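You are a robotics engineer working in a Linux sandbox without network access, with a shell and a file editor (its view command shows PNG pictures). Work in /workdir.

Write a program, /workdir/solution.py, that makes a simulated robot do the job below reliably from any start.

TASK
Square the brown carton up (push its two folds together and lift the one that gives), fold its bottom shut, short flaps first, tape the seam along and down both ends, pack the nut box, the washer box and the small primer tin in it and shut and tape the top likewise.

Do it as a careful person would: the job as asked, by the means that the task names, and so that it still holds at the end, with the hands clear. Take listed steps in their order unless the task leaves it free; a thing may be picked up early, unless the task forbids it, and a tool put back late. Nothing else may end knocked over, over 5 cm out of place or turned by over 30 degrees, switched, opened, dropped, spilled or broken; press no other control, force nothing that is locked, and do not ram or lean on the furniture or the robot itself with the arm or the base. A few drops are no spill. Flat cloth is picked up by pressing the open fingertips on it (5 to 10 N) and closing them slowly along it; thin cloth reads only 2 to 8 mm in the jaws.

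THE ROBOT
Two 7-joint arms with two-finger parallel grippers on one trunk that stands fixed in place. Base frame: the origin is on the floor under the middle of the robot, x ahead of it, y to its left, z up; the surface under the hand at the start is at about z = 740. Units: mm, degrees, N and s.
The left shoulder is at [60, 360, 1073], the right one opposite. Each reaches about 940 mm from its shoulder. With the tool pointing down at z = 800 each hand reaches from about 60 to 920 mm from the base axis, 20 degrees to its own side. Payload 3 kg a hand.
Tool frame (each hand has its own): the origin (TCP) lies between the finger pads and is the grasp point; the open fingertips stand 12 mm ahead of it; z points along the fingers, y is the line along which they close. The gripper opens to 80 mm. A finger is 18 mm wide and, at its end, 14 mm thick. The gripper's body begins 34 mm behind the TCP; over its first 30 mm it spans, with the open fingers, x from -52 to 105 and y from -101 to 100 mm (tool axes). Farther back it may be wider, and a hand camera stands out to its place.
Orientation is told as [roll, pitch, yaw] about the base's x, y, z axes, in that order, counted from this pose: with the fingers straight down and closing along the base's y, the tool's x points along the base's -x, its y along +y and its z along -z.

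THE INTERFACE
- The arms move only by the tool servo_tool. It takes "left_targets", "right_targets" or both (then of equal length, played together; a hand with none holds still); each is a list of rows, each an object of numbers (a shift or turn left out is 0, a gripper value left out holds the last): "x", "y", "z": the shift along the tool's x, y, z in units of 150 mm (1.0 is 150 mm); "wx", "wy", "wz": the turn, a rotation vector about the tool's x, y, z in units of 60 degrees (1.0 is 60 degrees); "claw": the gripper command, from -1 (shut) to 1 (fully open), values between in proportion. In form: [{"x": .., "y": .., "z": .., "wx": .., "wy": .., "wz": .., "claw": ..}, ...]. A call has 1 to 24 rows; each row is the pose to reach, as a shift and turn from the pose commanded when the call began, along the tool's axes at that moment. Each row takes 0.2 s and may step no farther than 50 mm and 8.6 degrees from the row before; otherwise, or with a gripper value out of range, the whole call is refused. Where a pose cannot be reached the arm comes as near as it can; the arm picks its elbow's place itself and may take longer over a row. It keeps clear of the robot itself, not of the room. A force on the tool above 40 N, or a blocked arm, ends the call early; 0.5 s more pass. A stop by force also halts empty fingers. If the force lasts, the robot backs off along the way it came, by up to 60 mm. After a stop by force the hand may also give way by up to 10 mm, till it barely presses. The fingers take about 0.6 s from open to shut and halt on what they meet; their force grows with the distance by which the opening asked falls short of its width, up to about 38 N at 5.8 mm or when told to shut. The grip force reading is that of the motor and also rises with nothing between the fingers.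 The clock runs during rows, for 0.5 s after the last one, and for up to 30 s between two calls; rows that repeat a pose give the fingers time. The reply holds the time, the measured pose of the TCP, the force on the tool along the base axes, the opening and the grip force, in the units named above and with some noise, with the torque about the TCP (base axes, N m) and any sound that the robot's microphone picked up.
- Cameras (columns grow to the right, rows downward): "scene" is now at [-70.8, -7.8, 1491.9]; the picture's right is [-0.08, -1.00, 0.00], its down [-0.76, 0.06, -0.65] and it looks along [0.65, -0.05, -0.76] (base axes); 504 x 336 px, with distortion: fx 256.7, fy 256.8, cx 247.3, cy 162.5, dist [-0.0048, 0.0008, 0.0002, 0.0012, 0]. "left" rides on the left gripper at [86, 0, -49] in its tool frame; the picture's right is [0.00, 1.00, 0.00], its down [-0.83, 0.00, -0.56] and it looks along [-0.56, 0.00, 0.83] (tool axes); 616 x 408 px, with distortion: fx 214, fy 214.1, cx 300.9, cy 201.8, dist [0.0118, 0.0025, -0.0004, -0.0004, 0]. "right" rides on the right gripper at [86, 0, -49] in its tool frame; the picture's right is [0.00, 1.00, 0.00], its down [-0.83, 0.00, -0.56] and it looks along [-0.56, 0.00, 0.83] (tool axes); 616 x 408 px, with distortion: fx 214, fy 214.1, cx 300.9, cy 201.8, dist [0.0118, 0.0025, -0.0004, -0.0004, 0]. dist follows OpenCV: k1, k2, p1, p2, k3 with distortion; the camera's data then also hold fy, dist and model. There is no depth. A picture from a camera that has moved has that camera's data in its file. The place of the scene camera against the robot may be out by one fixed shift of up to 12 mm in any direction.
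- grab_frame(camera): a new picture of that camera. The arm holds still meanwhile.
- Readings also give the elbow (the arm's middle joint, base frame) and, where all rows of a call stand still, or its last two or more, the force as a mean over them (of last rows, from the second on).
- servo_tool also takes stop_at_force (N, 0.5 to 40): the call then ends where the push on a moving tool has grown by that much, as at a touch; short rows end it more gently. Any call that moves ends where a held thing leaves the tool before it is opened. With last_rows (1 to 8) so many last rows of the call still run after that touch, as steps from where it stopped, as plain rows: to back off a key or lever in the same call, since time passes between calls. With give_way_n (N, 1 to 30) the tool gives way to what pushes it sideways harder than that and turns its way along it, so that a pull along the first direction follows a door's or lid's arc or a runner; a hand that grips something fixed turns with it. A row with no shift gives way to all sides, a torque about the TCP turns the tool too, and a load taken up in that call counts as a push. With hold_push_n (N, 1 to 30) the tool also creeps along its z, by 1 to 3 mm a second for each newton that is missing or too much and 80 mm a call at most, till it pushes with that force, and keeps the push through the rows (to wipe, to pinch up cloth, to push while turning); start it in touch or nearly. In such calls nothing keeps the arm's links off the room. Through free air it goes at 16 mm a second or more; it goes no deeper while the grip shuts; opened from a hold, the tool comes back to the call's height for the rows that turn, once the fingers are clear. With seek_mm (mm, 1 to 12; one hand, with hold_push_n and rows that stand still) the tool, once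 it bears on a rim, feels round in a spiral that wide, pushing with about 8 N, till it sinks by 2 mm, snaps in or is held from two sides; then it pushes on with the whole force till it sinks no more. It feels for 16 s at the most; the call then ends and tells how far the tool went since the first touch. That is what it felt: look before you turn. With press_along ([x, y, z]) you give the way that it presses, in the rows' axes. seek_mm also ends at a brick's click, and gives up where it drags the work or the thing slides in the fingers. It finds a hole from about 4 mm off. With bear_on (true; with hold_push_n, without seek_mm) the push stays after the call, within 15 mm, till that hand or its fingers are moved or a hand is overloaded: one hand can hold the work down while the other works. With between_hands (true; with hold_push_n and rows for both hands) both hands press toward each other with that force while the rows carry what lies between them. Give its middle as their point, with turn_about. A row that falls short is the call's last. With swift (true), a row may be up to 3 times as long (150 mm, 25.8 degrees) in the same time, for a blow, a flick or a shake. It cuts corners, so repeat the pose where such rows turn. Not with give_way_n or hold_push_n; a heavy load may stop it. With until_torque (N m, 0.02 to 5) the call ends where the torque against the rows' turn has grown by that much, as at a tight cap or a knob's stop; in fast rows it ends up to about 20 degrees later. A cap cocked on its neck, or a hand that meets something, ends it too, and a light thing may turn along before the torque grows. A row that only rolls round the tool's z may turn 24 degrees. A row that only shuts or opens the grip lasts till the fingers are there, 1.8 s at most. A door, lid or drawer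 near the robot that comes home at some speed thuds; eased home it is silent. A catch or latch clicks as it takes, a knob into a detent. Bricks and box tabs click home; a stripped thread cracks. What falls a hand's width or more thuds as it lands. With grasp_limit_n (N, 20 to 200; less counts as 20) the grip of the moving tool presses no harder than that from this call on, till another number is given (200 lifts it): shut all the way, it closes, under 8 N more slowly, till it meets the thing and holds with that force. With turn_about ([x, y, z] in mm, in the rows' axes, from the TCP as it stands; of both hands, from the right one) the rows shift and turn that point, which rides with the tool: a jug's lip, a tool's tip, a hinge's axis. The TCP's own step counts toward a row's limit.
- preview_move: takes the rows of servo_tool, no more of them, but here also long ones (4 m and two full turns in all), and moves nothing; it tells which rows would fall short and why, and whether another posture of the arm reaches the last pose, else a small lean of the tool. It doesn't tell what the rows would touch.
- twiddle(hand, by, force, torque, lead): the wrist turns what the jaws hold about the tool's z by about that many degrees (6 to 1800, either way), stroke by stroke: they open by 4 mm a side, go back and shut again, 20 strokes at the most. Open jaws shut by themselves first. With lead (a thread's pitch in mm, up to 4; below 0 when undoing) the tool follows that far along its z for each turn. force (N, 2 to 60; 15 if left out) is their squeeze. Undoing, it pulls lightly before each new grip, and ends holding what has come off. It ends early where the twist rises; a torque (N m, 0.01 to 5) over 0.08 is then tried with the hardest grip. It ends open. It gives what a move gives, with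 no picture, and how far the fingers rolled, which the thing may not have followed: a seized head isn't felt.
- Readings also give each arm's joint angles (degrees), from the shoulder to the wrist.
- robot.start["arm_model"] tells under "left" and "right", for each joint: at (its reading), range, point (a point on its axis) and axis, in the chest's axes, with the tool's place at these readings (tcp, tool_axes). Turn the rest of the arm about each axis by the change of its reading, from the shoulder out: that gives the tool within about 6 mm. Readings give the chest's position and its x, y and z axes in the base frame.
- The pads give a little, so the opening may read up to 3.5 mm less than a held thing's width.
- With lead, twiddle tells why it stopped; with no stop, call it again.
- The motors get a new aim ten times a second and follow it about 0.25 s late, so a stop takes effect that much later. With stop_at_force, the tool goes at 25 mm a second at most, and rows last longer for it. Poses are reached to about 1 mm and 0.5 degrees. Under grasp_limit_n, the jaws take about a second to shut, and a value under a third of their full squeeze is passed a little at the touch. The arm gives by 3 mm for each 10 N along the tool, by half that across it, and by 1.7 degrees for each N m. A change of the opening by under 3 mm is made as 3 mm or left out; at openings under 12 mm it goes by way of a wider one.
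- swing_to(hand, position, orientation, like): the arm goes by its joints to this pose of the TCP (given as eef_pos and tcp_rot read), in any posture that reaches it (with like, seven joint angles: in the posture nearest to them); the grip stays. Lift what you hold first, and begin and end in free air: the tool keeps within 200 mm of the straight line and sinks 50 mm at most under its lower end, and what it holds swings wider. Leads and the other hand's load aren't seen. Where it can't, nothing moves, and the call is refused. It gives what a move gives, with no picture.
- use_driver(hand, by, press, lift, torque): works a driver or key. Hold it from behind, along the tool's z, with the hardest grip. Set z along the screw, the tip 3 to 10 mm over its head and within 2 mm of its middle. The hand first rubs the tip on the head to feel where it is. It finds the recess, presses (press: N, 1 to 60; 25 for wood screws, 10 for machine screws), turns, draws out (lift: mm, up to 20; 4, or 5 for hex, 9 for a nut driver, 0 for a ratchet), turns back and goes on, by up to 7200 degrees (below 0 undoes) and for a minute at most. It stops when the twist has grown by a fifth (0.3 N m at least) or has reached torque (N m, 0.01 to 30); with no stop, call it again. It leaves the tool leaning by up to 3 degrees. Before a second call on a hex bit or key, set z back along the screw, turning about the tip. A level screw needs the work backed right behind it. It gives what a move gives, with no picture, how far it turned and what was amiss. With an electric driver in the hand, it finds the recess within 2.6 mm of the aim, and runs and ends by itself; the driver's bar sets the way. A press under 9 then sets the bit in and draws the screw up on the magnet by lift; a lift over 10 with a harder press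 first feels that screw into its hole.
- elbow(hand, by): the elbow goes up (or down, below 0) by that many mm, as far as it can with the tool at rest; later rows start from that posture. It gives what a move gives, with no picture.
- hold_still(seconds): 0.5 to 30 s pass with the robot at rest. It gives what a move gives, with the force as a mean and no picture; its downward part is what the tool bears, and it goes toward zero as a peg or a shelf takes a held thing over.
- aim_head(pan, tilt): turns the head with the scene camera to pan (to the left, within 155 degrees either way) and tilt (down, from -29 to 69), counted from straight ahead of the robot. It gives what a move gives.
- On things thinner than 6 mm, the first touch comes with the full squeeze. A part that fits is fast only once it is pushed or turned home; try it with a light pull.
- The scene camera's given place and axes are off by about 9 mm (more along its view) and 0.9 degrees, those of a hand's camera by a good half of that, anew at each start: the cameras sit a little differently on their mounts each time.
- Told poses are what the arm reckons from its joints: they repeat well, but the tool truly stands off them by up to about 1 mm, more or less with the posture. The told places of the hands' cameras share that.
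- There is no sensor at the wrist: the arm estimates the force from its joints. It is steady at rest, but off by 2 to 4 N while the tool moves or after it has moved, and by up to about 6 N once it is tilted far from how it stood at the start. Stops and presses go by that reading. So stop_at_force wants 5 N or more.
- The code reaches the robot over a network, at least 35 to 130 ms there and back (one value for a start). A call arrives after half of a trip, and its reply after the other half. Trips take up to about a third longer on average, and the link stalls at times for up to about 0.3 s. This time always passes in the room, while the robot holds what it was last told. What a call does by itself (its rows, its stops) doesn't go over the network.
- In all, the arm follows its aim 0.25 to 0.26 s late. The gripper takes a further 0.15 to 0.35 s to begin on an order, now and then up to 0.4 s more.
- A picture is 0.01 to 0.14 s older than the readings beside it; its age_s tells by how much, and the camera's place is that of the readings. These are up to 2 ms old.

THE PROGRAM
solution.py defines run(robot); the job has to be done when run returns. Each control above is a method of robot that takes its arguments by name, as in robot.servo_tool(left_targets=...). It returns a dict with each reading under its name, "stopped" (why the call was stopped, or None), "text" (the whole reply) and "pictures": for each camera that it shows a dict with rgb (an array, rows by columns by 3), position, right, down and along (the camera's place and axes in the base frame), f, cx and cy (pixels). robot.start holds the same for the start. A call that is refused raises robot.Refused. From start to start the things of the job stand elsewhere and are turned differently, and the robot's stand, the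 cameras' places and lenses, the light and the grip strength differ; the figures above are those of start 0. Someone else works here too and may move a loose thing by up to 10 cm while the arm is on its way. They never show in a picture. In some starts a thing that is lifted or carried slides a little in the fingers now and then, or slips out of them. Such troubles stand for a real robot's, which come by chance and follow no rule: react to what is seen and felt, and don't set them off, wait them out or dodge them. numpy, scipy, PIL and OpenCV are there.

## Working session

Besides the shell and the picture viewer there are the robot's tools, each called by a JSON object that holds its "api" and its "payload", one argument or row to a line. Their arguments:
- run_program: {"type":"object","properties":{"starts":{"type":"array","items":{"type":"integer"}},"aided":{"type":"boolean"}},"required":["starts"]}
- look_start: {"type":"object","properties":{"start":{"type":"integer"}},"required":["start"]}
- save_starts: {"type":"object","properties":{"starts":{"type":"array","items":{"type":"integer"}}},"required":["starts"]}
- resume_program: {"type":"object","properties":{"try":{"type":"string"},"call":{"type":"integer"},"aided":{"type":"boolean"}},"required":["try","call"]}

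Start 0 reads:
time_s: 0.0
left_eef_pos: [621.8, 205.0, 993.3]
left_tcp_rot: [0.0, 0.0, -0.1]
left_contact_force: [0.0, 0.0, 0.0]
left_ft_torque: [0.0, 0.0, 0.0]
left_opening: 79.9
left_grip_force: 0.1
left_joint angles: [10.9, 10.7, 4.7, 116.7, -1.1, 52.6, 16.1]
left_elbow: [196.1, 326.9, 1368.0]
right_eef_pos: [466.1, -284.2, 1081.9]
right_tcp_rot: [0.0, 0.1, 0.0]
right_contact_force: [0.0, 0.0, 0.0]
right_ft_torque: [0.0, 0.0, 0.0]
right_opening: 79.9
right_grip_force: 0.1
right_joint angles: [5.6, -24.0, 4.6, 141.8, 2.1, 62.3, 8.8]
right_elbow: [6.1, -358.9, 1394.9]
chest position: [0.1, 0.0, 1073.0]
chest axes: [[1.0, 0.0, 0.0], [0.0, 1.0, 0.0], [0.0, 0.0, 1.0]]
head pan, tilt: [-4.8, 49.5]
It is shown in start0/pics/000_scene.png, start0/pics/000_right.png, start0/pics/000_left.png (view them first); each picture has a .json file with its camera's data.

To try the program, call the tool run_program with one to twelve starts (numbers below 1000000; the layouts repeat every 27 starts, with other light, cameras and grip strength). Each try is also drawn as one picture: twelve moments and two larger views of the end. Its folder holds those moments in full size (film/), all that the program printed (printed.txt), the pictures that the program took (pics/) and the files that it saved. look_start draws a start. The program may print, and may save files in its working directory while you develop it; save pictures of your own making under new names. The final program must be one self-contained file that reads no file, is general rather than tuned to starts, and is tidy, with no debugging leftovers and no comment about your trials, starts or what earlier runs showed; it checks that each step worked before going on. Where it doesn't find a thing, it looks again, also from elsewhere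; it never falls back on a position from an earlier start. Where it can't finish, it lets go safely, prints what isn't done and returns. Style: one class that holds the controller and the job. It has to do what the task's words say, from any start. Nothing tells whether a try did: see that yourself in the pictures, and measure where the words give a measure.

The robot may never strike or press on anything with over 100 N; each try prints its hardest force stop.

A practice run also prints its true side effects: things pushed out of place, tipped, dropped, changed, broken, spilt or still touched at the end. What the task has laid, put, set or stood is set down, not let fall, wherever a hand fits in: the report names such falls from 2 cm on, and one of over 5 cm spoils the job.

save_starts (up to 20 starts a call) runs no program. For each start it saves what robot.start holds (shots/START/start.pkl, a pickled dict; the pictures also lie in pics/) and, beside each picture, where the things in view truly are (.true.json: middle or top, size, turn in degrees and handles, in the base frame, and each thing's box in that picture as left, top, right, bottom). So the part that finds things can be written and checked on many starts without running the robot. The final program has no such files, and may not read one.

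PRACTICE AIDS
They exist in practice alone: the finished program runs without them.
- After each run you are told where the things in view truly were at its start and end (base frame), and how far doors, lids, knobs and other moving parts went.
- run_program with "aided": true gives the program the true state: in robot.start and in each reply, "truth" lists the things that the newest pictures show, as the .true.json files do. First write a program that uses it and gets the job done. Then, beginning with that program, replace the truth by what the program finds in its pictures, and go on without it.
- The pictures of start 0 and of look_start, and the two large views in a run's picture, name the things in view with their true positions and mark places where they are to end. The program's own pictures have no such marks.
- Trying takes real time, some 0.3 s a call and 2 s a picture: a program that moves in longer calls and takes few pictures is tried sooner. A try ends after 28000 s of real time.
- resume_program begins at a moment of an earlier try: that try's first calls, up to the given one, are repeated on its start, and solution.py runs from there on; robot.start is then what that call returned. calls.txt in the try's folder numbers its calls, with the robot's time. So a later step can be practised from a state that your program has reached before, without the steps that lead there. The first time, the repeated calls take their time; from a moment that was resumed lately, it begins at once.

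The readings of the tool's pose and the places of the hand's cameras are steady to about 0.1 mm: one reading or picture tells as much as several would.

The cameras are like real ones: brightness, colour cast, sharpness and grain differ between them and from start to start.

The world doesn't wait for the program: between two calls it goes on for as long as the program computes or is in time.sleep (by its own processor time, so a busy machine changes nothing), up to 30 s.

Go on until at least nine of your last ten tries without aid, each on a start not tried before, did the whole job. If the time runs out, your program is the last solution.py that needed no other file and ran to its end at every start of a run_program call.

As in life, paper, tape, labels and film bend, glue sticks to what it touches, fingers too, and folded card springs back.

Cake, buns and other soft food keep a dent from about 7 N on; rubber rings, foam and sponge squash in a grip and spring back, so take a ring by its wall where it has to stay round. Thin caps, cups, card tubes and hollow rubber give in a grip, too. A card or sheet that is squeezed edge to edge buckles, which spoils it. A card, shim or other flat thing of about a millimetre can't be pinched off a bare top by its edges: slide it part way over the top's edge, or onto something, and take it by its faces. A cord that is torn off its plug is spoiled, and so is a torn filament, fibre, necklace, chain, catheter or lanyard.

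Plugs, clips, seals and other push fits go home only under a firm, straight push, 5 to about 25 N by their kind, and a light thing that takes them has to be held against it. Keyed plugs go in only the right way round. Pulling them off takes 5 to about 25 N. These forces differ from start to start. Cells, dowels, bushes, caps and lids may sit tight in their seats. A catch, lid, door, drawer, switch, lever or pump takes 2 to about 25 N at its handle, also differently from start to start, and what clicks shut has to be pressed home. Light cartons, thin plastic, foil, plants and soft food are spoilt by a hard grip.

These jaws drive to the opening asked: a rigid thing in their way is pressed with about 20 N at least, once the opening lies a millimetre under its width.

```bash
cd /workdir; ls -laR . | head -50; nproc; free -g; python3 -c "import numpy, scipy, cv2; print(numpy.__version__, scipy.__version__, cv2.__version__)"
```

```text
.:
total 16
drwxr-xr-x  4 agent agent 4096 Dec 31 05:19 .
drwxr-xr-x 22 root  root  4096 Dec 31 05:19 ..
drwxr-xr-x  2 agent agent 4096 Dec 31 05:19 pics
drwxr-xr-x  3 agent agent 4096 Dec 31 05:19 start0

./pics:
total 8
drwxr-xr-x 2 agent agent 4096 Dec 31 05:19 .
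drwxr-xr-x 4 agent agent 4096 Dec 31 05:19 ..

./start0:
total 12
drwxr-xr-x 3 agent agent 4096 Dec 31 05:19 .
drwxr-xr-x 4 agent agent 4096 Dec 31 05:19 ..
drwxr-xr-x 2 agent agent 4096 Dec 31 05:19 pics

./start0/pics:
total 1012
drwxr-xr-x 2 agent agent   4096 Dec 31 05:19 .
drwxr-xr-x 3 agent agent   4096 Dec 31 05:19 ..
-rw-r--r-- 1 agent agent    272 Jan  1  1970 000_left.json
-rw-r--r-- 1 agent agent 401667 Jan  1  1970 000_left.png
-rw-r--r-- 1 agent agent    274 Jan  1  1970 000_right.json
-rw-r--r-- 1 agent agent 374546 Jan  1  1970 000_right.png
-rw-r--r-- 1 agent agent    273 Jan  1  1970 000_scene.json
-rw-r--r-- 1 agent agent 232824 Jan  1  1970 000_scene.png
2
               total        used        free      shared  buff/cache   available
Mem:               3           0           3           0           0           3
Swap:              0           0           0
2.3.5 1.16.1 4.12.0
```

View /workdir/start0/pics/000_scene.png

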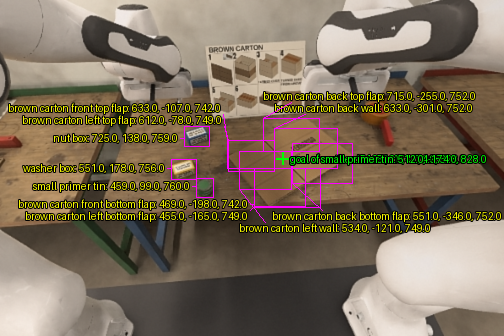

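View /workdir/start0/pics/000_right.png

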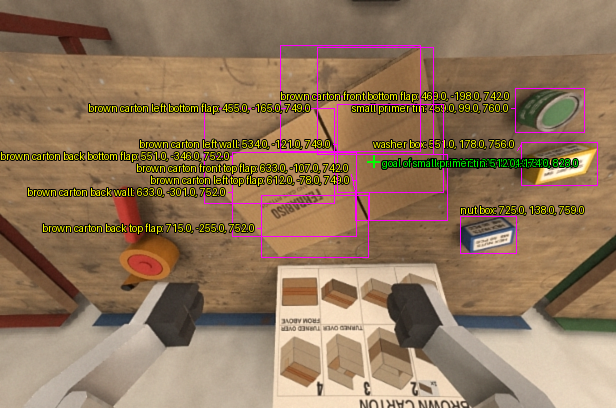

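View /workdir/start0/pics/000_left.png

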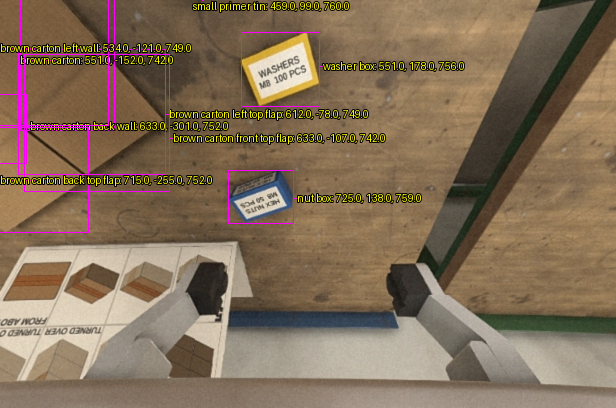

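{"api": "save_starts", "payload": {
  "starts": [0,1,2,3,4,5,6,7,8,9,10,11,12,13]
}}

```text
shots/0: start.pkl, pics/000_scene.true.json, pics/000_right.true.json, pics/000_left.true.json
shots/1: start.pkl, pics/000_scene.true.json, pics/000_right.true.json, pics/000_left.true.json
shots/2: start.pkl, pics/000_scene.true.json, pics/000_right.true.json, pics/000_left.true.json
shots/3: start.pkl, pics/000_scene.true.json, pics/000_right.true.json, pics/000_left.true.json
shots/4: start.pkl, pics/000_scene.true.json, pics/000_right.true.json, pics/000_left.true.json
shots/5: start.pkl, pics/000_scene.true.json, pics/000_right.true.json, pics/000_left.true.json
shots/6: start.pkl, pics/000_scene.true.json, pics/000_right.true.json, pics/000_left.true.json
shots/7: start.pkl, pics/000_scene.true.json, pics/000_right.true.json, pics/000_left.true.json
shots/8: start.pkl, pics/000_scene.true.json, pics/000_right.true.json, pics/000_left.true.json
shots/9: start.pkl, pics/000_scene.true.json, pics/000_right.true.json, pics/000_left.true.json
shots/10: start.pkl, pics/000_scene.true.json, pics/000_right.true.json, pics/000_left.true.json
shots/11: start.pkl, pics/000_scene.true.json, pics/000_right.true.json, pics/000_left.true.json
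shots/12: start.pkl, pics/000_scene.true.json, pics/000_right.true.json, pics/000_left.true.json
shots/13: start.pkl, pics/000_scene.true.json, pics/000_right.true.json, pics/000_left.true.json
```

```bash
cd /workdir; ls -R shots | head -40; cat shots/0/pics/*scene.true.json; cat start0/pics/*.json
```

```text
shots:
0
1
10
11
12
13
2
3
4
5
6
7
8
9

shots/0:
pics
start.pkl

shots/0/pics:
000_left.json
000_left.png
000_left.true.json
000_right.json
000_right.png
000_right.true.json
000_scene.json
000_scene.png
000_scene.true.json

shots/1:
pics
start.pkl

shots/1/pics:
000_left.json
000_left.png
000_left.true.json
000_right.json
{"time_s": 0.0, "things": [{"name": "brown carton", "centre": [551.0, -152.0, 742.0], "size": [240.0, 101.0, 4.0], "yaw": -61.0, "tilt": 0, "foot_top_z": [740.0, 743.0]}, {"name": "nut box", "centre": [725.0, 138.0, 759.0], "size": [85.0, 52.0, 38.0], "yaw": -68.0, "tilt": 0, "foot_top_z": [740.0, 778.0], "box": [184, 126, 209, 146]}, {"name": "brown carton inside", "top": [512.0, -174.0, 828.0], "size": [228.0, 158.0], "yaw": -61.0}, {"name": "washer box", "centre": [551.0, 178.0, 756.0], "size": [75.0, 48.0, 32.0], "yaw": 109.0, "tilt": 0, "foot_top_z": [740.0, 772.0], "box": [171, 159, 196, 179]}, {"name": "small primer tin", "centre": [459.0, 99.0, 760.0], "size": [54.0, 54.0, 40.0], "yaw": 52.0, "tilt": 0, "foot_top_z": [740.0, 780.0], "box": [196, 178, 213, 197]}, {"name": "brown carton back bottom flap", "centre": [551.0, -346.0, 752.0], "handles": [[539.0, -397.0, 752.0]], "moves": "turns", "axis": [0.48, -0.87, 0.0], "pivot": [589.0, -325.0, 752.0], "now": 0.0, "shut_open": [90.0, 0.0], "box": [292, 143, 352, 183]}, {"name": "brown carton front bottom flap", "centre": [469.0, -198.0, 742.0], "handles": [[419.0, -180.0, 742.0]], "moves":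 "turns", "axis": [-0.48, 0.87, 0.0], "pivot": [506.0, -177.0, 742.0], "now": 0.0, "shut_open": [90.0, 0.0], "box": [254, 168, 320, 207]}, {"name": "brown carton left bottom flap", "centre": [455.0, -165.0, 749.0], "handles": [[438.0, -206.0, 750.0]], "moves": "turns", "axis": [0.48, -0.87, 0.03], "pivot": [493.0, -144.0, 749.0], "now": 0.0, "shut_open": [90.0, 0.0], "box": [254, 168, 305, 206]}, {"name": "brown carton back wall", "centre": [633.0, -301.0, 752.0], "moves": "turns", "axis": [-0.87, -0.48, 0.0], "pivot": [691.0, -406.0, 750.0], "now": 178.0, "shut_open": [90.0, 0.0], "box": [274, 128, 337, 168]}, {"name": "brown carton left top flap", "centre": [612.0, -78.0, 749.0], "handles": [[643.0, -61.0, 749.0]], "moves": "turns", "axis": [-0.48, 0.87, -0.03], "pivot": [575.0, -99.0, 749.0], "now": 0.0, "shut_open": [90.0, 0.0], "box": [228, 140, 274, 171]}, {"name": "brown carton left wall", "centre": [534.0, -121.0, 749.0], "moves": "turns", "axis": [-0.87, -0.48, 0.0], "pivot": [575.0, -196.0, 750.0], "now": 2.0, "shut_open": [90.0, 0.0], "box": [239, 151, 291, 189]}, {"name": "brown carton front top flap", "centre": [633.0, -107.0, 742.0], "handles": [[663.0, -90.0, 742.0]], "moves": "turns", "axis": [0.48, -0.87, 0.0], "pivot": [595.0, -128.0, 742.0], "now": 0.0, "shut_open": [90.0, 0.0], "box": [227, 140, 274, 168]}, {"name": "brown carton back top flap", "centre": [715.0, -255.0, 752.0], "handles": [[745.0, -238.0, 752.0]], "moves": "turns", "axis": [-0.48, 0.87, 0.0], "pivot": [677.0, -276.0, 752.0], "now": 0.0, "shut_open": [90.0, 0.0], "box": [263, 118, 319, 151]}]}{"position": [535.7, 204.3, 1042.9], "right": [0.0011, 1.0, 0.0013], "down": [0.8274, -0.0017, 0.5617], "along": [0.5616, 0.0004, -0.8274], "f": 214.0, "cx": 300.9, "cy": 201.8, "fy": 214.1, "dist":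 [0.0118, 0.0025, -0.0004, -0.0004, 0], "model": "radial", "age_s": 0.041}{"position": [379.7, -284.2, 1131.3], "right": [-0.0001, 1.0, 0.0008], "down": [0.8278, -0.0003, 0.5611], "along": [0.5611, 0.0007, -0.8278], "f": 214.0, "cx": 300.9, "cy": 201.8, "fy": 214.1, "dist": [0.0118, 0.0025, -0.0004, -0.0004, 0], "model": "radial", "age_s": 0.033}{"position": [-70.8, -7.8, 1491.9], "right": [-0.0837, -0.9965, 0.0], "down": [-0.7583, 0.0637, -0.6488], "along": [0.6465, -0.0543, -0.761], "f": 256.7, "cx": 247.3, "cy": 162.5, "fy": 256.8, "dist": [-0.0048, 0.0008, 0.0002, 0.0012, 0], "model": "radial", "age_s": 0.039}
```

```bash
cd /workdir; python3 -c "
import json,glob
for s in range(14):
    print('---',s)
    seen={}
    for c in ['scene','right','left']:
        for t in json.load(open(f'shots/{s}/pics/000_{c}.true.json'))['things']:
            t.pop('box',None); seen[t['name']]=t
    for k,t in seen.items():
        if s==0 or 'moves' not in t: print(t)
"
python3 -c "
import pickle
d=pickle.load(open('shots/0/start.pkl','rb'))
for k,v in d.items():
    if k!='pictures': print(k,':',v)
print({k:(v if k!='rgb' else v.shape) for k,v in d['pictures']['left'].items()})
"
python3 -c "
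from PIL import Image
im=Image.open('shots/0/pics/000_scene.png'); im.resize((1512,1008),Image.LANCZOS).save('pics/a.png')
im=Image.open('shots/0/pics/000_right.png').rotate(180); im.resize((1540,1020),Image.LANCZOS).save('pics/b.png')
"
```

```text
--- 0
{'name': 'brown carton', 'centre': [551.0, -152.0, 742.0], 'size': [240.0, 101.0, 4.0], 'yaw': -61.0, 'tilt': 0, 'foot_top_z': [740.0, 743.0]}
{'name': 'nut box', 'centre': [725.0, 138.0, 759.0], 'size': [85.0, 52.0, 38.0], 'yaw': -68.0, 'tilt': 0, 'foot_top_z': [740.0, 778.0]}
{'name': 'brown carton inside', 'top': [512.0, -174.0, 828.0], 'size': [228.0, 158.0], 'yaw': -61.0}
{'name': 'washer box', 'centre': [551.0, 178.0, 756.0], 'size': [75.0, 48.0, 32.0], 'yaw': 109.0, 'tilt': 0, 'foot_top_z': [740.0, 772.0]}
{'name': 'small primer tin', 'centre': [459.0, 99.0, 760.0], 'size': [54.0, 54.0, 40.0], 'yaw': 52.0, 'tilt': 0, 'foot_top_z': [740.0, 780.0]}
{'name': 'brown carton back bottom flap', 'centre': [551.0, -346.0, 752.0], 'handles': [[539.0, -397.0, 752.0]], 'moves': 'turns', 'axis': [0.48, -0.87, 0.0], 'pivot': [589.0, -325.0, 752.0], 'now': 0.0, 'shut_open': [90.0, 0.0]}
{'name': 'brown carton front bottom flap', 'centre': [469.0, -198.0, 742.0], 'handles': [[419.0, -180.0, 742.0]], 'moves': 'turns', 'axis': [-0.48, 0.87, 0.0], 'pivot': [506.0, -177.0, 742.0], 'now': 0.0, 'shut_open': [90.0, 0.0]}
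{'name': 'brown carton left bottom flap', 'centre': [455.0, -165.0, 749.0], 'handles': [[438.0, -206.0, 750.0]], 'moves': 'turns', 'axis': [0.48, -0.87, 0.03], 'pivot': [493.0, -144.0, 749.0], 'now': 0.0, 'shut_open': [90.0, 0.0]}
{'name': 'brown carton back wall', 'centre': [633.0, -301.0, 752.0], 'moves': 'turns', 'axis': [-0.87, -0.48, 0.0], 'pivot': [691.0, -406.0, 750.0], 'now': 178.0, 'shut_open': [90.0, 0.0]}
{'name': 'brown carton left top flap', 'centre': [612.0, -78.0, 749.0], 'handles': [[643.0, -61.0, 749.0]], 'moves': 'turns', 'axis': [-0.48, 0.87, -0.03], 'pivot': [575.0, -99.0, 749.0], 'now': 0.0, 'shut_open': [90.0, 0.0]}
{'name': 'brown carton left wall', 'centre': [534.0, -121.0, 749.0], 'moves': 'turns', 'axis': [-0.87, -0.48, 0.0], 'pivot': [575.0, -196.0, 750.0], 'now': 2.0, 'shut_open': [90.0, 0.0]}
{'name': 'brown carton front top flap', 'centre': [633.0, -107.0, 742.0], 'handles': [[663.0, -90.0, 742.0]], 'moves': 'turns', 'axis': [0.48, -0.87, 0.0], 'pivot': [595.0, -128.0, 742.0], 'now': 0.0, 'shut_open': [90.0, 0.0]}
{'name': 'brown carton back top flap', 'centre': [715.0, -255.0, 752.0], 'handles': [[745.0, -238.0, 752.0]], 'moves': 'turns', 'axis': [-0.48, 0.87, 0.0], 'pivot': [677.0, -276.0, 752.0], 'now': 0.0, 'shut_open': [90.0, 0.0]}
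--- 1
{'name': 'brown carton', 'centre': [694.0, -114.0, 742.0], 'size': [240.0, 101.0, 4.0], 'yaw': -116.0, 'tilt': 0, 'foot_top_z': [740.0, 743.0]}
{'name': 'nut box', 'centre': [607.0, 251.0, 759.0], 'size': [85.0, 52.0, 38.0], 'yaw': -149.0, 'tilt': 0, 'foot_top_z': [740.0, 778.0]}
{'name': 'brown carton inside', 'top': [654.0, -94.0, 828.0], 'size': [228.0, 158.0], 'yaw': -116.0}
{'name': 'washer box', 'centre': [560.0, 76.0, 756.0], 'size': [75.0, 48.0, 32.0], 'yaw': 95.0, 'tilt': 0, 'foot_top_z': [740.0, 772.0]}
{'name': 'small primer tin', 'centre': [639.0, 114.0, 760.0], 'size': [54.0, 54.0, 40.0], 'yaw': 154.0, 'tilt': 0, 'foot_top_z': [740.0, 780.0]}
{'name': 'red tape gun', 'centre': [712.0, -580.0, 769.0], 'size': [307.0, 125.0, 58.0], 'yaw': 0.0, 'tilt': 0, 'foot_top_z': [740.0, 798.0], 'handles': [[619.0, -598.0, 769.0]]}
{'name': 'carton leaflet', 'centre': [999.0, -170.0, 873.0], 'size': [420.0, 193.0, 265.0], 'yaw': -88.0, 'tilt': 0, 'foot_top_z': [740.0, 1005.0]}
--- 2
{'name': 'brown carton', 'centre': [690.0, -265.0, 742.0], 'size': [240.0, 101.0, 4.0], 'yaw': -90.0, 'tilt': 0, 'foot_top_z': [740.0, 743.0]}
{'name': 'nut box', 'centre': [582.0, 5.0, 759.0], 'size': [85.0, 52.0, 38.0], 'yaw': 82.0, 'tilt': 0, 'foot_top_z': [740.0, 778.0]}
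{'name': 'brown carton inside', 'top': [645.0, -265.0, 828.0], 'size': [228.0, 158.0], 'yaw': -90.0}
{'name': 'washer box', 'centre': [792.0, 94.0, 756.0], 'size': [75.0, 48.0, 32.0], 'yaw': 147.0, 'tilt': 0, 'foot_top_z': [740.0, 772.0]}
{'name': 'small primer tin', 'centre': [742.0, 3.0, 760.0], 'size': [54.0, 54.0, 40.0], 'yaw': -155.0, 'tilt': 0, 'foot_top_z': [740.0, 780.0]}
--- 3
{'name': 'brown carton', 'centre': [690.0, -165.0, 742.0], 'size': [240.0, 101.0, 4.0], 'yaw': -90.0, 'tilt': 0, 'foot_top_z': [740.0, 743.0]}
{'name': 'nut box', 'centre': [554.0, 156.0, 759.0], 'size': [85.0, 52.0, 38.0], 'yaw': 54.0, 'tilt': 0, 'foot_top_z': [740.0, 778.0]}
{'name': 'brown carton inside', 'top': [645.0, -165.0, 828.0], 'size': [228.0, 158.0], 'yaw': -90.0}
{'name': 'washer box', 'centre': [679.0, 27.0, 756.0], 'size': [75.0, 48.0, 32.0], 'yaw': 129.0, 'tilt': 0, 'foot_top_z': [740.0, 772.0]}
{'name': 'small primer tin', 'centre': [679.0, 211.0, 760.0], 'size': [54.0, 54.0, 40.0], 'yaw': -43.0, 'tilt': 0, 'foot_top_z': [740.0, 780.0]}
--- 4
{'name': 'brown carton', 'centre': [683.0, -238.0, 742.0], 'size': [240.0, 101.0, 4.0], 'yaw': -110.0, 'tilt': 0, 'foot_top_z': [740.0, 743.0]}
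{'name': 'nut box', 'centre': [674.0, 161.0, 759.0], 'size': [85.0, 52.0, 38.0], 'yaw': 58.0, 'tilt': 0, 'foot_top_z': [740.0, 778.0]}
{'name': 'brown carton inside', 'top': [641.0, -223.0, 828.0], 'size': [228.0, 158.0], 'yaw': -110.0}
{'name': 'washer box', 'centre': [746.0, -24.0, 756.0], 'size': [75.0, 48.0, 32.0], 'yaw': 54.0, 'tilt': 0, 'foot_top_z': [740.0, 772.0]}
{'name': 'small primer tin', 'centre': [598.0, 10.0, 760.0], 'size': [54.0, 54.0, 40.0], 'yaw': 60.0, 'tilt': 0, 'foot_top_z': [740.0, 780.0]}
--- 5
{'name': 'brown carton', 'centre': [681.0, -208.0, 742.0], 'size': [240.0, 101.0, 4.0], 'yaw': -88.0, 'tilt': 0, 'foot_top_z': [740.0, 743.0]}
{'name': 'nut box', 'centre': [550.0, 85.0, 759.0], 'size': [85.0, 52.0, 38.0], 'yaw': -82.0, 'tilt': 0, 'foot_top_z': [740.0, 778.0]}
{'name': 'brown carton inside', 'top': [636.0, -210.0, 828.0], 'size': [228.0, 158.0], 'yaw': -88.0}
{'name': 'washer box', 'centre': [743.0, 21.0, 756.0], 'size': [75.0, 48.0, 32.0], 'yaw': 110.0, 'tilt': 0, 'foot_top_z': [740.0, 772.0]}
{'name': 'small primer tin', 'centre': [648.0, -12.0, 760.0], 'size': [54.0, 54.0, 40.0], 'yaw': -136.0, 'tilt': 0, 'foot_top_z': [740.0, 780.0]}
--- 6
{'name': 'brown carton', 'centre': [597.0, -196.0, 742.0], 'size': [240.0, 101.0, 4.0], 'yaw': -75.0, 'tilt': 0, 'foot_top_z': [740.0, 743.0]}
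{'name': 'nut box', 'centre': [475.0, 95.0, 759.0], 'size': [85.0, 52.0, 38.0], 'yaw': -86.0, 'tilt': 0, 'foot_top_z': [740.0, 778.0]}
{'name': 'brown carton inside', 'top': [554.0, -207.0, 828.0], 'size': [228.0, 158.0], 'yaw': -75.0}
{'name': 'washer box', 'centre': [745.0, 122.0, 756.0], 'size': [75.0, 48.0, 32.0], 'yaw': 1.0, 'tilt': 0, 'foot_top_z': [740.0, 772.0]}
{'name': 'small primer tin', 'centre': [546.0, 265.0, 760.0], 'size': [54.0, 54.0, 40.0], 'yaw': 28.0, 'tilt': 0, 'foot_top_z': [740.0, 780.0]}
{'name': 'red tape gun', 'centre': [599.0, -646.0, 769.0], 'size': [307.0, 125.0, 58.0], 'yaw': 1.0, 'tilt': 0, 'foot_top_z': [740.0, 798.0], 'handles': [[506.0, -665.0, 769.0]]}
--- 7
{'name': 'brown carton', 'centre': [624.0, -200.0, 742.0], 'size': [240.0, 101.0, 4.0], 'yaw': -83.0, 'tilt': 0, 'foot_top_z': [740.0, 743.0]}
{'name': 'nut box', 'centre': [702.0, 14.0, 759.0], 'size': [85.0, 52.0, 38.0], 'yaw': -88.0, 'tilt': 0, 'foot_top_z': [740.0, 778.0]}
{'name': 'brown carton inside', 'top': [580.0, -206.0, 828.0], 'size': [228.0, 158.0], 'yaw': -83.0}
{'name': 'washer box', 'centre': [828.0, 53.0, 756.0], 'size': [75.0, 48.0, 32.0], 'yaw': -174.0, 'tilt': 0, 'foot_top_z': [740.0, 772.0]}
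{'name': 'small primer tin', 'centre': [629.0, 113.0, 760.0], 'size': [54.0, 54.0, 40.0], 'yaw': 17.0, 'tilt': 0, 'foot_top_z': [740.0, 780.0]}
--- 8
{'name': 'brown carton', 'centre': [696.0, -130.0, 742.0], 'size': [240.0, 101.0, 4.0], 'yaw': -105.0, 'tilt': 0, 'foot_top_z': [740.0, 743.0]}
{'name': 'nut box', 'centre': [792.0, 154.0, 759.0], 'size': [85.0, 52.0, 38.0], 'yaw': 173.0, 'tilt': 0, 'foot_top_z': [740.0, 778.0]}
{'name': 'brown carton inside', 'top': [653.0, -119.0, 828.0], 'size': [228.0, 158.0], 'yaw': -105.0}
{'name': 'washer box', 'centre': [684.0, 86.0, 756.0], 'size': [75.0, 48.0, 32.0], 'yaw': 47.0, 'tilt': 0, 'foot_top_z': [740.0, 772.0]}
{'name': 'small primer tin', 'centre': [560.0, 123.0, 760.0], 'size': [54.0, 54.0, 40.0], 'yaw': 23.0, 'tilt': 0, 'foot_top_z': [740.0, 780.0]}
--- 9
{'name': 'brown carton', 'centre': [607.0, -21.0, 742.0], 'size': [240.0, 101.0, 4.0], 'yaw': -91.0, 'tilt': 0, 'foot_top_z': [740.0, 743.0]}
{'name': 'nut box', 'centre': [611.0, 208.0, 759.0], 'size': [85.0, 52.0, 38.0], 'yaw': 176.0, 'tilt': 0, 'foot_top_z': [740.0, 778.0]}
{'name': 'brown carton inside', 'top': [563.0, -20.0, 828.0], 'size': [228.0, 158.0], 'yaw': -91.0}
{'name': 'washer box', 'centre': [774.0, 231.0, 756.0], 'size': [75.0, 48.0, 32.0], 'yaw': -93.0, 'tilt': 0, 'foot_top_z': [740.0, 772.0]}
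{'name': 'small primer tin', 'centre': [657.0, 336.0, 760.0], 'size': [54.0, 54.0, 40.0], 'yaw': -126.0, 'tilt': 0, 'foot_top_z': [740.0, 780.0]}
--- 10
{'name': 'brown carton', 'centre': [609.0, -168.0, 742.0], 'size': [240.0, 101.0, 4.0], 'yaw': -97.0, 'tilt': 0, 'foot_top_z': [740.0, 743.0]}
{'name': 'nut box', 'centre': [624.0, 33.0, 759.0], 'size': [85.0, 52.0, 38.0], 'yaw': 130.0, 'tilt': 0, 'foot_top_z': [740.0, 778.0]}
{'name': 'brown carton inside', 'top': [565.0, -162.0, 828.0], 'size': [228.0, 158.0], 'yaw': -97.0}
{'name': 'washer box', 'centre': [678.0, 202.0, 756.0], 'size': [75.0, 48.0, 32.0], 'yaw': -81.0, 'tilt': 0, 'foot_top_z': [740.0, 772.0]}
{'name': 'small primer tin', 'centre': [781.0, 157.0, 760.0], 'size': [54.0, 54.0, 40.0], 'yaw': 136.0, 'tilt': 0, 'foot_top_z': [740.0, 780.0]}
{'name': 'carton leaflet', 'centre': [1009.0, -223.0, 873.0], 'size': [420.0, 193.0, 265.0], 'yaw': -87.0, 'tilt': 0, 'foot_top_z': [740.0, 1005.0]}
--- 11
{'name': 'brown carton', 'centre': [609.0, -240.0, 742.0], 'size': [240.0, 101.0, 4.0], 'yaw': -97.0, 'tilt': 0, 'foot_top_z': [740.0, 743.0]}
{'name': 'nut box', 'centre': [571.0, -27.0, 759.0], 'size': [85.0, 52.0, 38.0], 'yaw': -24.0, 'tilt': 0, 'foot_top_z': [740.0, 778.0]}
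{'name': 'brown carton inside', 'top': [565.0, -234.0, 828.0], 'size': [228.0, 158.0], 'yaw': -97.0}
{'name': 'washer box', 'centre': [741.0, -31.0, 756.0], 'size': [75.0, 48.0, 32.0], 'yaw': 112.0, 'tilt': 0, 'foot_top_z': [740.0, 772.0]}
{'name': 'small primer tin', 'centre': [654.0, 223.0, 760.0], 'size': [54.0, 54.0, 40.0], 'yaw': -89.0, 'tilt': 0, 'foot_top_z': [740.0, 780.0]}
--- 12
{'name': 'nut box', 'centre': [540.0, 126.0, 759.0], 'size': [85.0, 52.0, 38.0], 'yaw': -112.0, 'tilt': 0, 'foot_top_z': [740.0, 778.0]}
{'name': 'brown carton inside', 'top': [651.0, -181.0, 828.0], 'size': [228.0, 158.0], 'yaw': -137.0}
{'name': 'washer box', 'centre': [722.0, 37.0, 756.0], 'size': [75.0, 48.0, 32.0], 'yaw': -117.0, 'tilt': 0, 'foot_top_z': [740.0, 772.0]}
{'name': 'small primer tin', 'centre': [614.0, 237.0, 760.0], 'size': [54.0, 54.0, 40.0], 'yaw': 70.0, 'tilt': 0, 'foot_top_z': [740.0, 780.0]}
--- 13
{'name': 'brown carton', 'centre': [512.0, -237.0, 742.0], 'size': [240.0, 101.0, 4.0], 'yaw': -80.0, 'tilt': 0, 'foot_top_z': [740.0, 743.0]}
{'name': 'nut box', 'centre': [517.0, -6.0, 759.0], 'size': [85.0, 52.0, 38.0], 'yaw': -157.0, 'tilt': 0, 'foot_top_z': [740.0, 778.0]}
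{'name': 'brown carton inside', 'top': [469.0, -245.0, 828.0], 'size': [228.0, 158.0], 'yaw': -80.0}
{'name': 'washer box', 'centre': [622.0, -15.0, 756.0], 'size': [75.0, 48.0, 32.0], 'yaw': 79.0, 'tilt': 0, 'foot_top_z': [740.0, 772.0]}
{'name': 'small primer tin', 'centre': [668.0, 175.0, 760.0], 'size': [54.0, 54.0, 40.0], 'yaw': -91.0, 'tilt': 0, 'foot_top_z': [740.0, 780.0]}
stopped : None
text : time_s: 0.0
left_eef_pos: [621.8, 205.0, 993.3]
left_tcp_rot: [0.0, 0.0, -0.1]
left_contact_force: [0.0, 0.0, 0.0]
left_ft_torque: [0.0, 0.0, 0.0]
left_opening: 79.9
left_grip_force: 0.1
left_joint angles: [10.9, 10.7, 4.7, 116.7, -1.1, 52.6, 16.1]
left_elbow: [196.1, 326.9, 1368.0]
right_eef_pos: [466.1, -284.2, 1081.9]
right_tcp_rot: [0.0, 0.1, 0.0]
right_contact_force: [0.0, 0.0, 0.0]
right_ft_torque: [0.0, 0.0, 0.0]
right_opening: 79.9
right_grip_force: 0.1
right_joint angles: [5.6, -24.0, 4.6, 141.8, 2.1, 62.3, 8.8]
right_elbow: [6.1, -358.9, 1394.9]
chest position: [0.1, 0.0, 1073.0]
chest axes: [[1.0, 0.0, 0.0], [0.0, 1.0, 0.0], [0.0, 0.0, 1.0]]
head pan, tilt: [-4.8, 49.5]
time_s : 0.0
left_eef_pos : [621.8, 205.0, 993.3]
left_tcp_rot : [0.0, 0.0, -0.1]
left_contact_force : [0.0, 0.0, 0.0]
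left_ft_torque : [0.0, 0.0, 0.0]
left_opening : 79.9
left_grip_force : 0.1
left_joint angles : [10.9, 10.7, 4.7, 116.7, -1.1, 52.6, 16.1]
left_elbow : [196.1, 326.9, 1368.0]
right_eef_pos : [466.1, -284.2, 1081.9]
right_tcp_rot : [0.0, 0.1, 0.0]
right_contact_force : [0.0, 0.0, 0.0]
right_ft_torque : [0.0, 0.0, 0.0]
right_opening : 79.9
right_grip_force : 0.1
right_joint angles : [5.6, -24.0, 4.6, 141.8, 2.1, 62.3, 8.8]
right_elbow : [6.1, -358.9, 1394.9]
chest position : [0.1, 0.0, 1073.0]
chest axes : [[1.0, 0.0, 0.0], [0.0, 1.0, 0.0], [0.0, 0.0, 1.0]]
head pan, tilt : [-4.8, 49.5]
arm_model : {'left': {'at': [10.9, 10.74, 4.7, 116.72, -1.11, 52.64, 16.13], 'range': [[-164.0, 164.0], [-99.0, 99.0], [-164.0, 164.0], [6.0, 174.0], [-164.0, 164.0], [-33.0, 179.0], [-209.0, 119.0]], 'point': [[60.0, 360.0, 0.0], [60.0, 360.0, 0.0], [117.8, 348.9, 310.5], [195.9, 326.9, 295.1], [537.3, 229.5, 127.4], [537.3, 229.5, 127.4], [621.8, 205.0, 20.3]], 'axis': [[0.0, 0.0, -1.0], [0.1891, 0.982, 0.0], [-0.183, 0.0352, -0.9825], [0.2675, 0.9634, -0.0153], [-0.7628, 0.2214, 0.6076], [0.2789, 0.9603, 0.0002], [0.0008, -0.0004, 1.0]], 'slides': [False, False, False, False, False, False, False], 'tcp': [621.7, 205.0, -79.7], 'tool_axes': [[-1.0, 0.0011, 0.0008], [0.0011, 1.0, 0.0004], [-0.0008, 0.0004, -1.0]]}, 'right': {'at': [5.58, -24.02, 4.6, 141.77, 2.13, 62.26, 8.78], 'range': [[-164.0, 164.0], [-99.0, 99.0], [-164.0, 164.0], [6.0, 174.0], [-164.0, 164.0], [-33.0, 179.0], [-209.0, 119.0]], 'point': [[60.0, -360.0, 0.0], [60.0, -360.0, 0.0], [-68.0, -372.5, 288.6], [6.1, -358.6, 322.1], [379.3, -297.8, 215.9], [379.3, -297.8, 215.9], [466.1, -284.3, 108.8]], 'axis': [[0.0, 0.0, 1.0], [-0.0972, 0.9953, 0.0], [-0.4052, -0.0396, 0.9134], [-0.1698, 0.9849, -0.0327], [0.8742, 0.1353, -0.4664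], [-0.1528, 0.9883, 0.0002], [-0.0011, 0.0, -1.0]], 'slides': [False, False, False, False, False, False, False], 'tcp': [466.0, -284.3, 8.8], 'tool_axes': [[-1.0, -0.0002, 0.0011], [-0.0002, 1.0, 0.0], [-0.0011, 0.0, -1.0]]}}
{'position': array([ 535.7,  204.3, 1042.9]), 'right': array([0.0011, 1.    , 0.0013]), 'down': array([ 0.8274, -0.0017,  0.5617]), 'along': array([ 5.616e-01,  4.000e-04, -8.274e-01]), 'f': 214.0, 'cx': 300.9, 'cy': 201.8, 'fy': 214.1, 'dist': array([ 0.0118,  0.0025, -0.0004, -0.0004,  0.    ]), 'model': 'radial', 'age_s': 0.041, 'rgb': (408, 616, 3)}
```

View /workdir/pics/a.png

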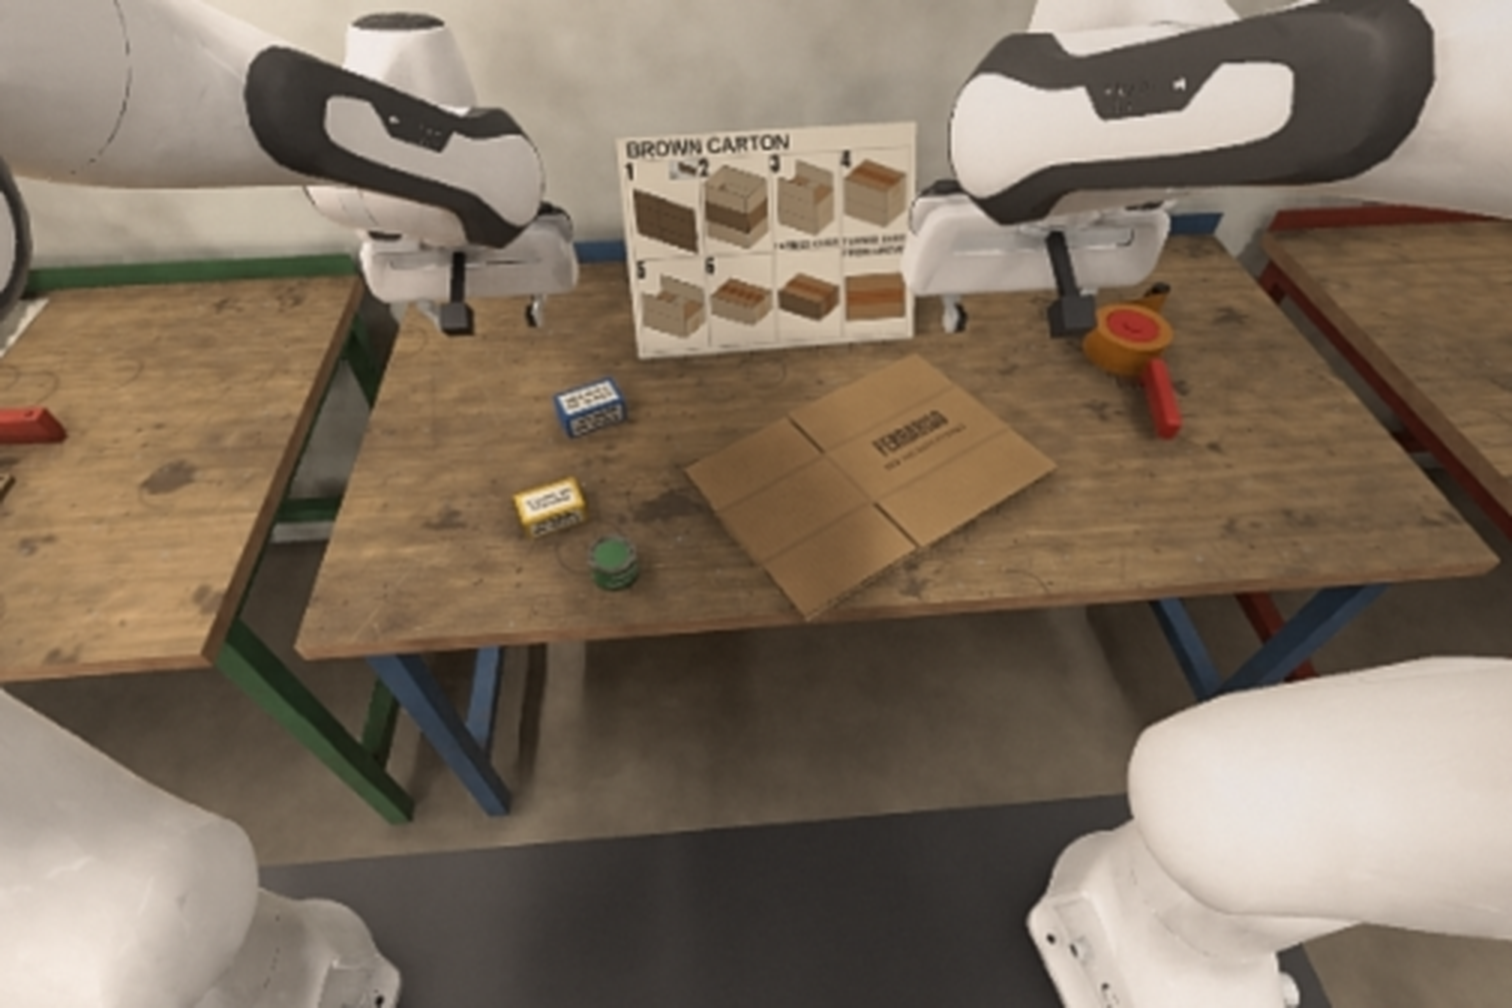

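View /workdir/pics/b.png

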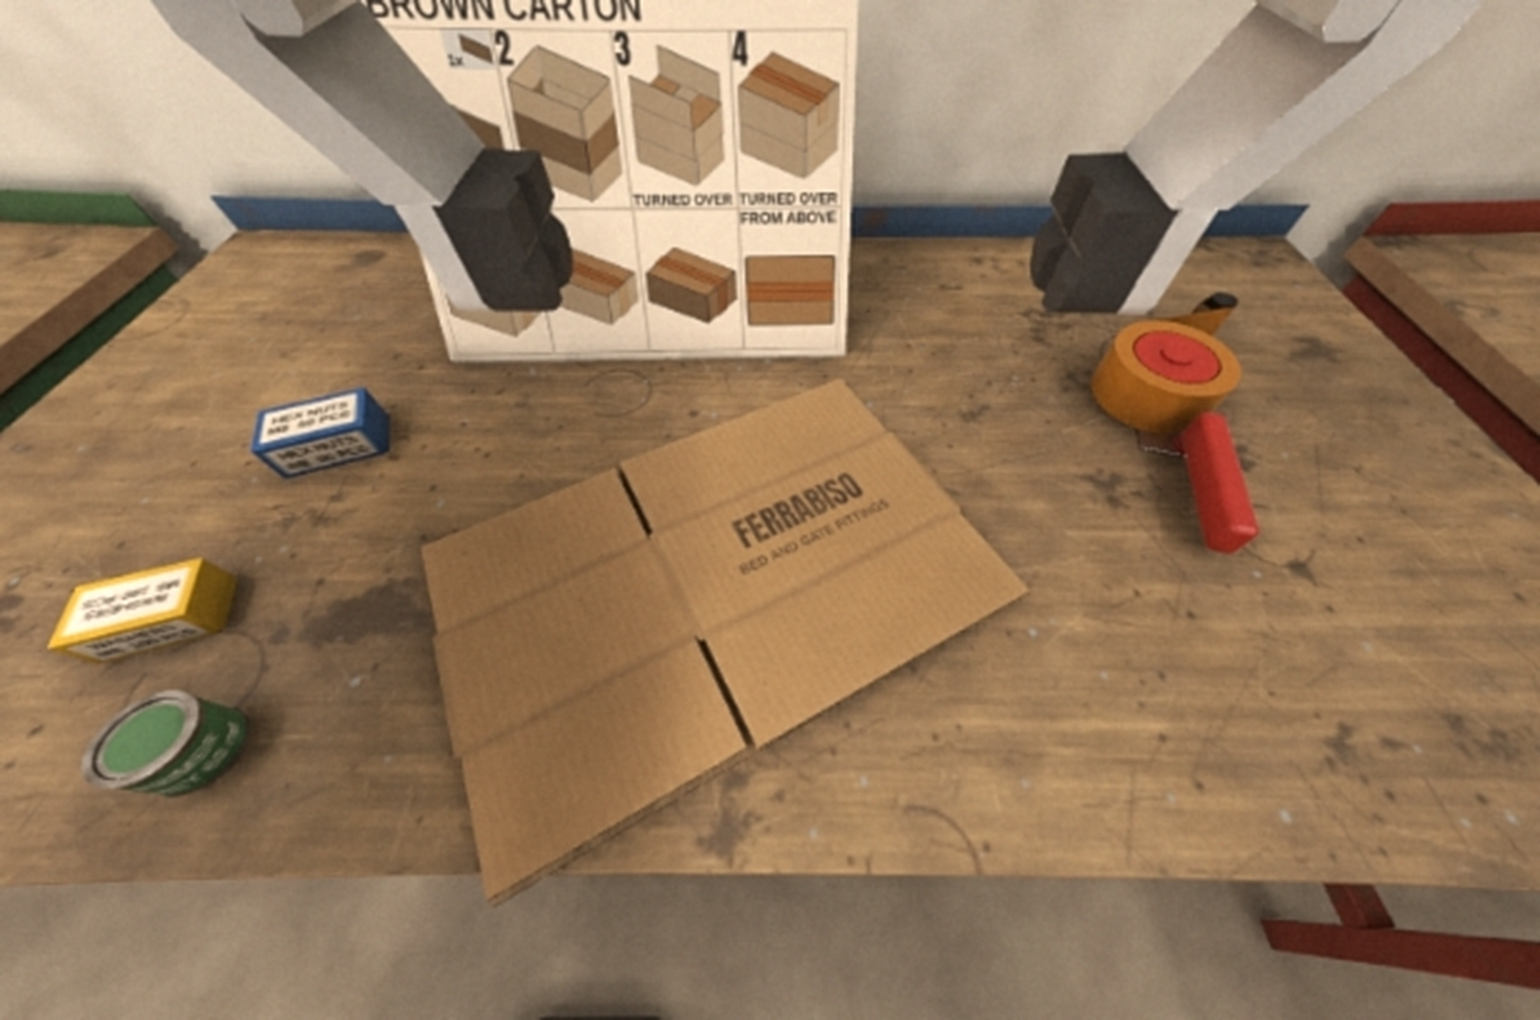

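{"api": "save_starts", "payload": {
  "starts": [14,15,16,17,18,19,20,21,22,23,24,25,26]
}}

```text
shots/14: start.pkl, pics/000_scene.true.json, pics/000_right.true.json, pics/000_left.true.json
shots/15: start.pkl, pics/000_scene.true.json, pics/000_right.true.json, pics/000_left.true.json
shots/16: start.pkl, pics/000_scene.true.json, pics/000_right.true.json, pics/000_left.true.json
shots/17: start.pkl, pics/000_scene.true.json, pics/000_right.true.json, pics/000_left.true.json
shots/18: start.pkl, pics/000_scene.true.json, pics/000_right.true.json, pics/000_left.true.json
shots/19: start.pkl, pics/000_scene.true.json, pics/000_right.true.json, pics/000_left.true.json
shots/20: start.pkl, pics/000_scene.true.json, pics/000_right.true.json, pics/000_left.true.json
shots/21: start.pkl, pics/000_scene.true.json, pics/000_right.true.json, pics/000_left.true.json
shots/22: start.pkl, pics/000_scene.true.json, pics/000_right.true.json, pics/000_left.true.json
shots/23: start.pkl, pics/000_scene.true.json, pics/000_right.true.json, pics/000_left.true.json
shots/24: start.pkl, pics/000_scene.true.json, pics/000_right.true.json, pics/000_left.true.json
shots/25: start.pkl, pics/000_scene.true.json, pics/000_right.true.json, pics/000_left.true.json
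shots/26: start.pkl, pics/000_scene.true.json, pics/000_right.true.json, pics/000_left.true.json
```

```bash
cd /workdir; python3 -c "
from PIL import Image
W=Image.new('RGB',(504*4,336*3))
for i in range(12):
    W.paste(Image.open(f'shots/{i+1}/pics/000_scene.png'),((i%4)*504,(i//4)*336))
W.save('pics/a.png')
import json,pickle
for s in range(27):
    seen={}
    for c in ['scene','right','left']:
        for t in json.load(open(f'shots/{s}/pics/000_{c}.true.json'))['things']:
            t.pop('box',None); seen[t['name']]=t
    d=pickle.load(open(f'shots/{s}/start.pkl','rb'))
    o=f'{s:2d} '
    for k in ['brown carton inside','nut box','washer box','small primer tin','red tape gun','carton leaflet']:
        if k in seen:
            t=seen[k]; c=t.get('centre',t.get('top')); o+=f'{k[:4]} {c[0]:.0f},{c[1]:.0f},{c[2]:.0f} y{t[\"yaw\"]:.0f} | '
    print(o, [k for k in seen if 'carton' not in k and k not in ['nut box','washer box','small primer tin','red tape gun']], [round(x) for x in d['left_eef_pos']+d['right_eef_pos']])
"
```

```text
 0 brow 512,-174,828 y-61 | nut  725,138,759 y-68 | wash 551,178,756 y109 | smal 459,99,760 y52 |  [] [622, 205, 993, 466, -284, 1082]
 1 brow 654,-94,828 y-116 | nut  607,251,759 y-149 | wash 560,76,756 y95 | smal 639,114,760 y154 | red  712,-580,769 y0 | cart 999,-170,873 y-88 |  [] [607, 305, 981, 628, -264, 996]
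 2 brow 645,-265,828 y-90 | nut  582,5,759 y82 | wash 792,94,756 y147 | smal 742,3,760 y-155 |  [] [595, 148, 1023, 430, -290, 1047]
 3 brow 645,-165,828 y-90 | nut  554,156,759 y54 | wash 679,27,756 y129 | smal 679,211,760 y-43 |  [] [609, 184, 1077, 440, -274, 1035]
 4 brow 641,-223,828 y-110 | nut  674,161,759 y58 | wash 746,-24,756 y54 | smal 598,10,760 y60 |  [] [479, 74, 1010, 419, -323, 1014]
 5 brow 636,-210,828 y-88 | nut  550,85,759 y-82 | wash 743,21,756 y110 | smal 648,-12,760 y-136 |  [] [629, 165, 1088, 492, -393, 1083]
 6 brow 554,-207,828 y-75 | nut  475,95,759 y-86 | wash 745,122,756 y1 | smal 546,265,760 y28 | red  599,-646,769 y1 |  [] [558, 178, 1048, 543, -381, 1072]
 7 brow 580,-206,828 y-83 | nut  702,14,759 y-88 | wash 828,53,756 y-174 | smal 629,113,760 y17 |  [] [645, 209, 1024, 482, -242, 1071]
 8 brow 653,-119,828 y-105 | nut  792,154,759 y173 | wash 684,86,756 y47 | smal 560,123,760 y23 |  [] [578, 188, 1085, 528, -278, 1081]
 9 brow 563,-20,828 y-91 | nut  611,208,759 y176 | wash 774,231,756 y-93 | smal 657,336,760 y-126 |  [] [473, 251, 1017, 534, -158, 1066]
10 brow 565,-162,828 y-97 | nut  624,33,759 y130 | wash 678,202,756 y-81 | smal 781,157,760 y136 | cart 1009,-223,873 y-87 |  [] [580, 222, 990, 603, -278, 1013]
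11 brow 565,-234,828 y-97 | nut  571,-27,759 y-24 | wash 741,-31,756 y112 | smal 654,223,760 y-89 |  [] [588, 172, 1031, 467, -383, 1057]
12 brow 651,-181,828 y-137 | nut  540,126,759 y-112 | wash 722,37,756 y-117 | smal 614,237,760 y70 |  [] [506, 136, 1057, 529, -249, 985]
13 brow 469,-245,828 y-80 | nut  517,-6,759 y-157 | wash 622,-15,756 y79 | smal 668,175,760 y-91 |  [] [681, 143, 1056, 458, -345, 1017]
14 brow 519,-329,828 y-89 | nut  592,-44,759 y-27 | wash 752,-22,756 y132 | smal 658,90,760 y85 |  [] [656, 33, 981, 405, -322, 1044]
15 brow 657,-99,828 y-98 | nut  725,195,759 y-94 | wash 659,93,756 y-172 | smal 575,225,760 y142 |  [] [515, 214, 1027, 513, -270, 1056]
16 brow 551,-272,828 y-54 | nut  791,7,759 y116 | wash 564,2,756 y125 | smal 580,205,760 y79 | red  681,-657,769 y25 |  [] [598, 121, 1037, 489, -434, 1074]
17 brow 653,-237,828 y-71 | nut  660,-29,759 y12 | wash 635,115,756 y-147 | smal 848,74,760 y-175 |  [] [549, 133, 1002, 496, -341, 1020]
18 brow 681,-135,828 y-111 | nut  601,41,759 y-149 | wash 777,64,756 y98 | smal 552,155,760 y127 |  [] [507, 222, 1034, 465, -286, 1085]
19 brow 612,-102,828 y-87 | nut  849,208,759 y-55 | wash 744,196,756 y83 | smal 648,152,760 y-53 |  [] [626, 243, 995, 596, -194, 1077]
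20 brow 617,-95,828 y-75 | nut  576,141,759 y111 | wash 844,133,756 y-67 | smal 688,118,760 y-161 | cart 1027,-308,873 y-85 |  [] [549, 182, 1036, 653, -229, 1032]
21 brow 514,-289,828 y-67 | nut  466,-22,759 y99 | wash 585,-65,756 y167 | smal 576,49,760 y119 |  [] [408, 41, 1070, 412, -342, 1031]
22 brow 695,-115,828 y-90 | nut  691,84,759 y156 | wash 594,77,756 y99 | smal 591,172,760 y-163 |  [] [500, 206, 1003, 583, -221, 1039]
23 brow 645,-165,828 y-90 | nut  578,56,759 y180 | wash 663,13,756 y-89 | smal 794,136,760 y-90 |  [] [510, 175, 984, 536, -311, 1082]
24 brow 585,-106,828 y-63 | nut  654,140,759 y94 | wash 811,282,756 y6 | smal 758,182,760 y174 | red  744,-519,769 y0 |  [] [565, 225, 1074, 607, -175, 988]
25 brow 627,-224,828 y-80 | nut  635,41,759 y-109 | wash 785,82,756 y-4 | smal 701,186,760 y-58 |  [] [630, 120, 1080, 531, -310, 1019]
26 brow 581,-225,828 y-108 | nut  594,92,759 y67 | wash 849,-66,756 y1 | smal 648,-56,760 y69 | red  641,-684,769 y3 |  [] [481, 66, 1036, 506, -380, 990]
```

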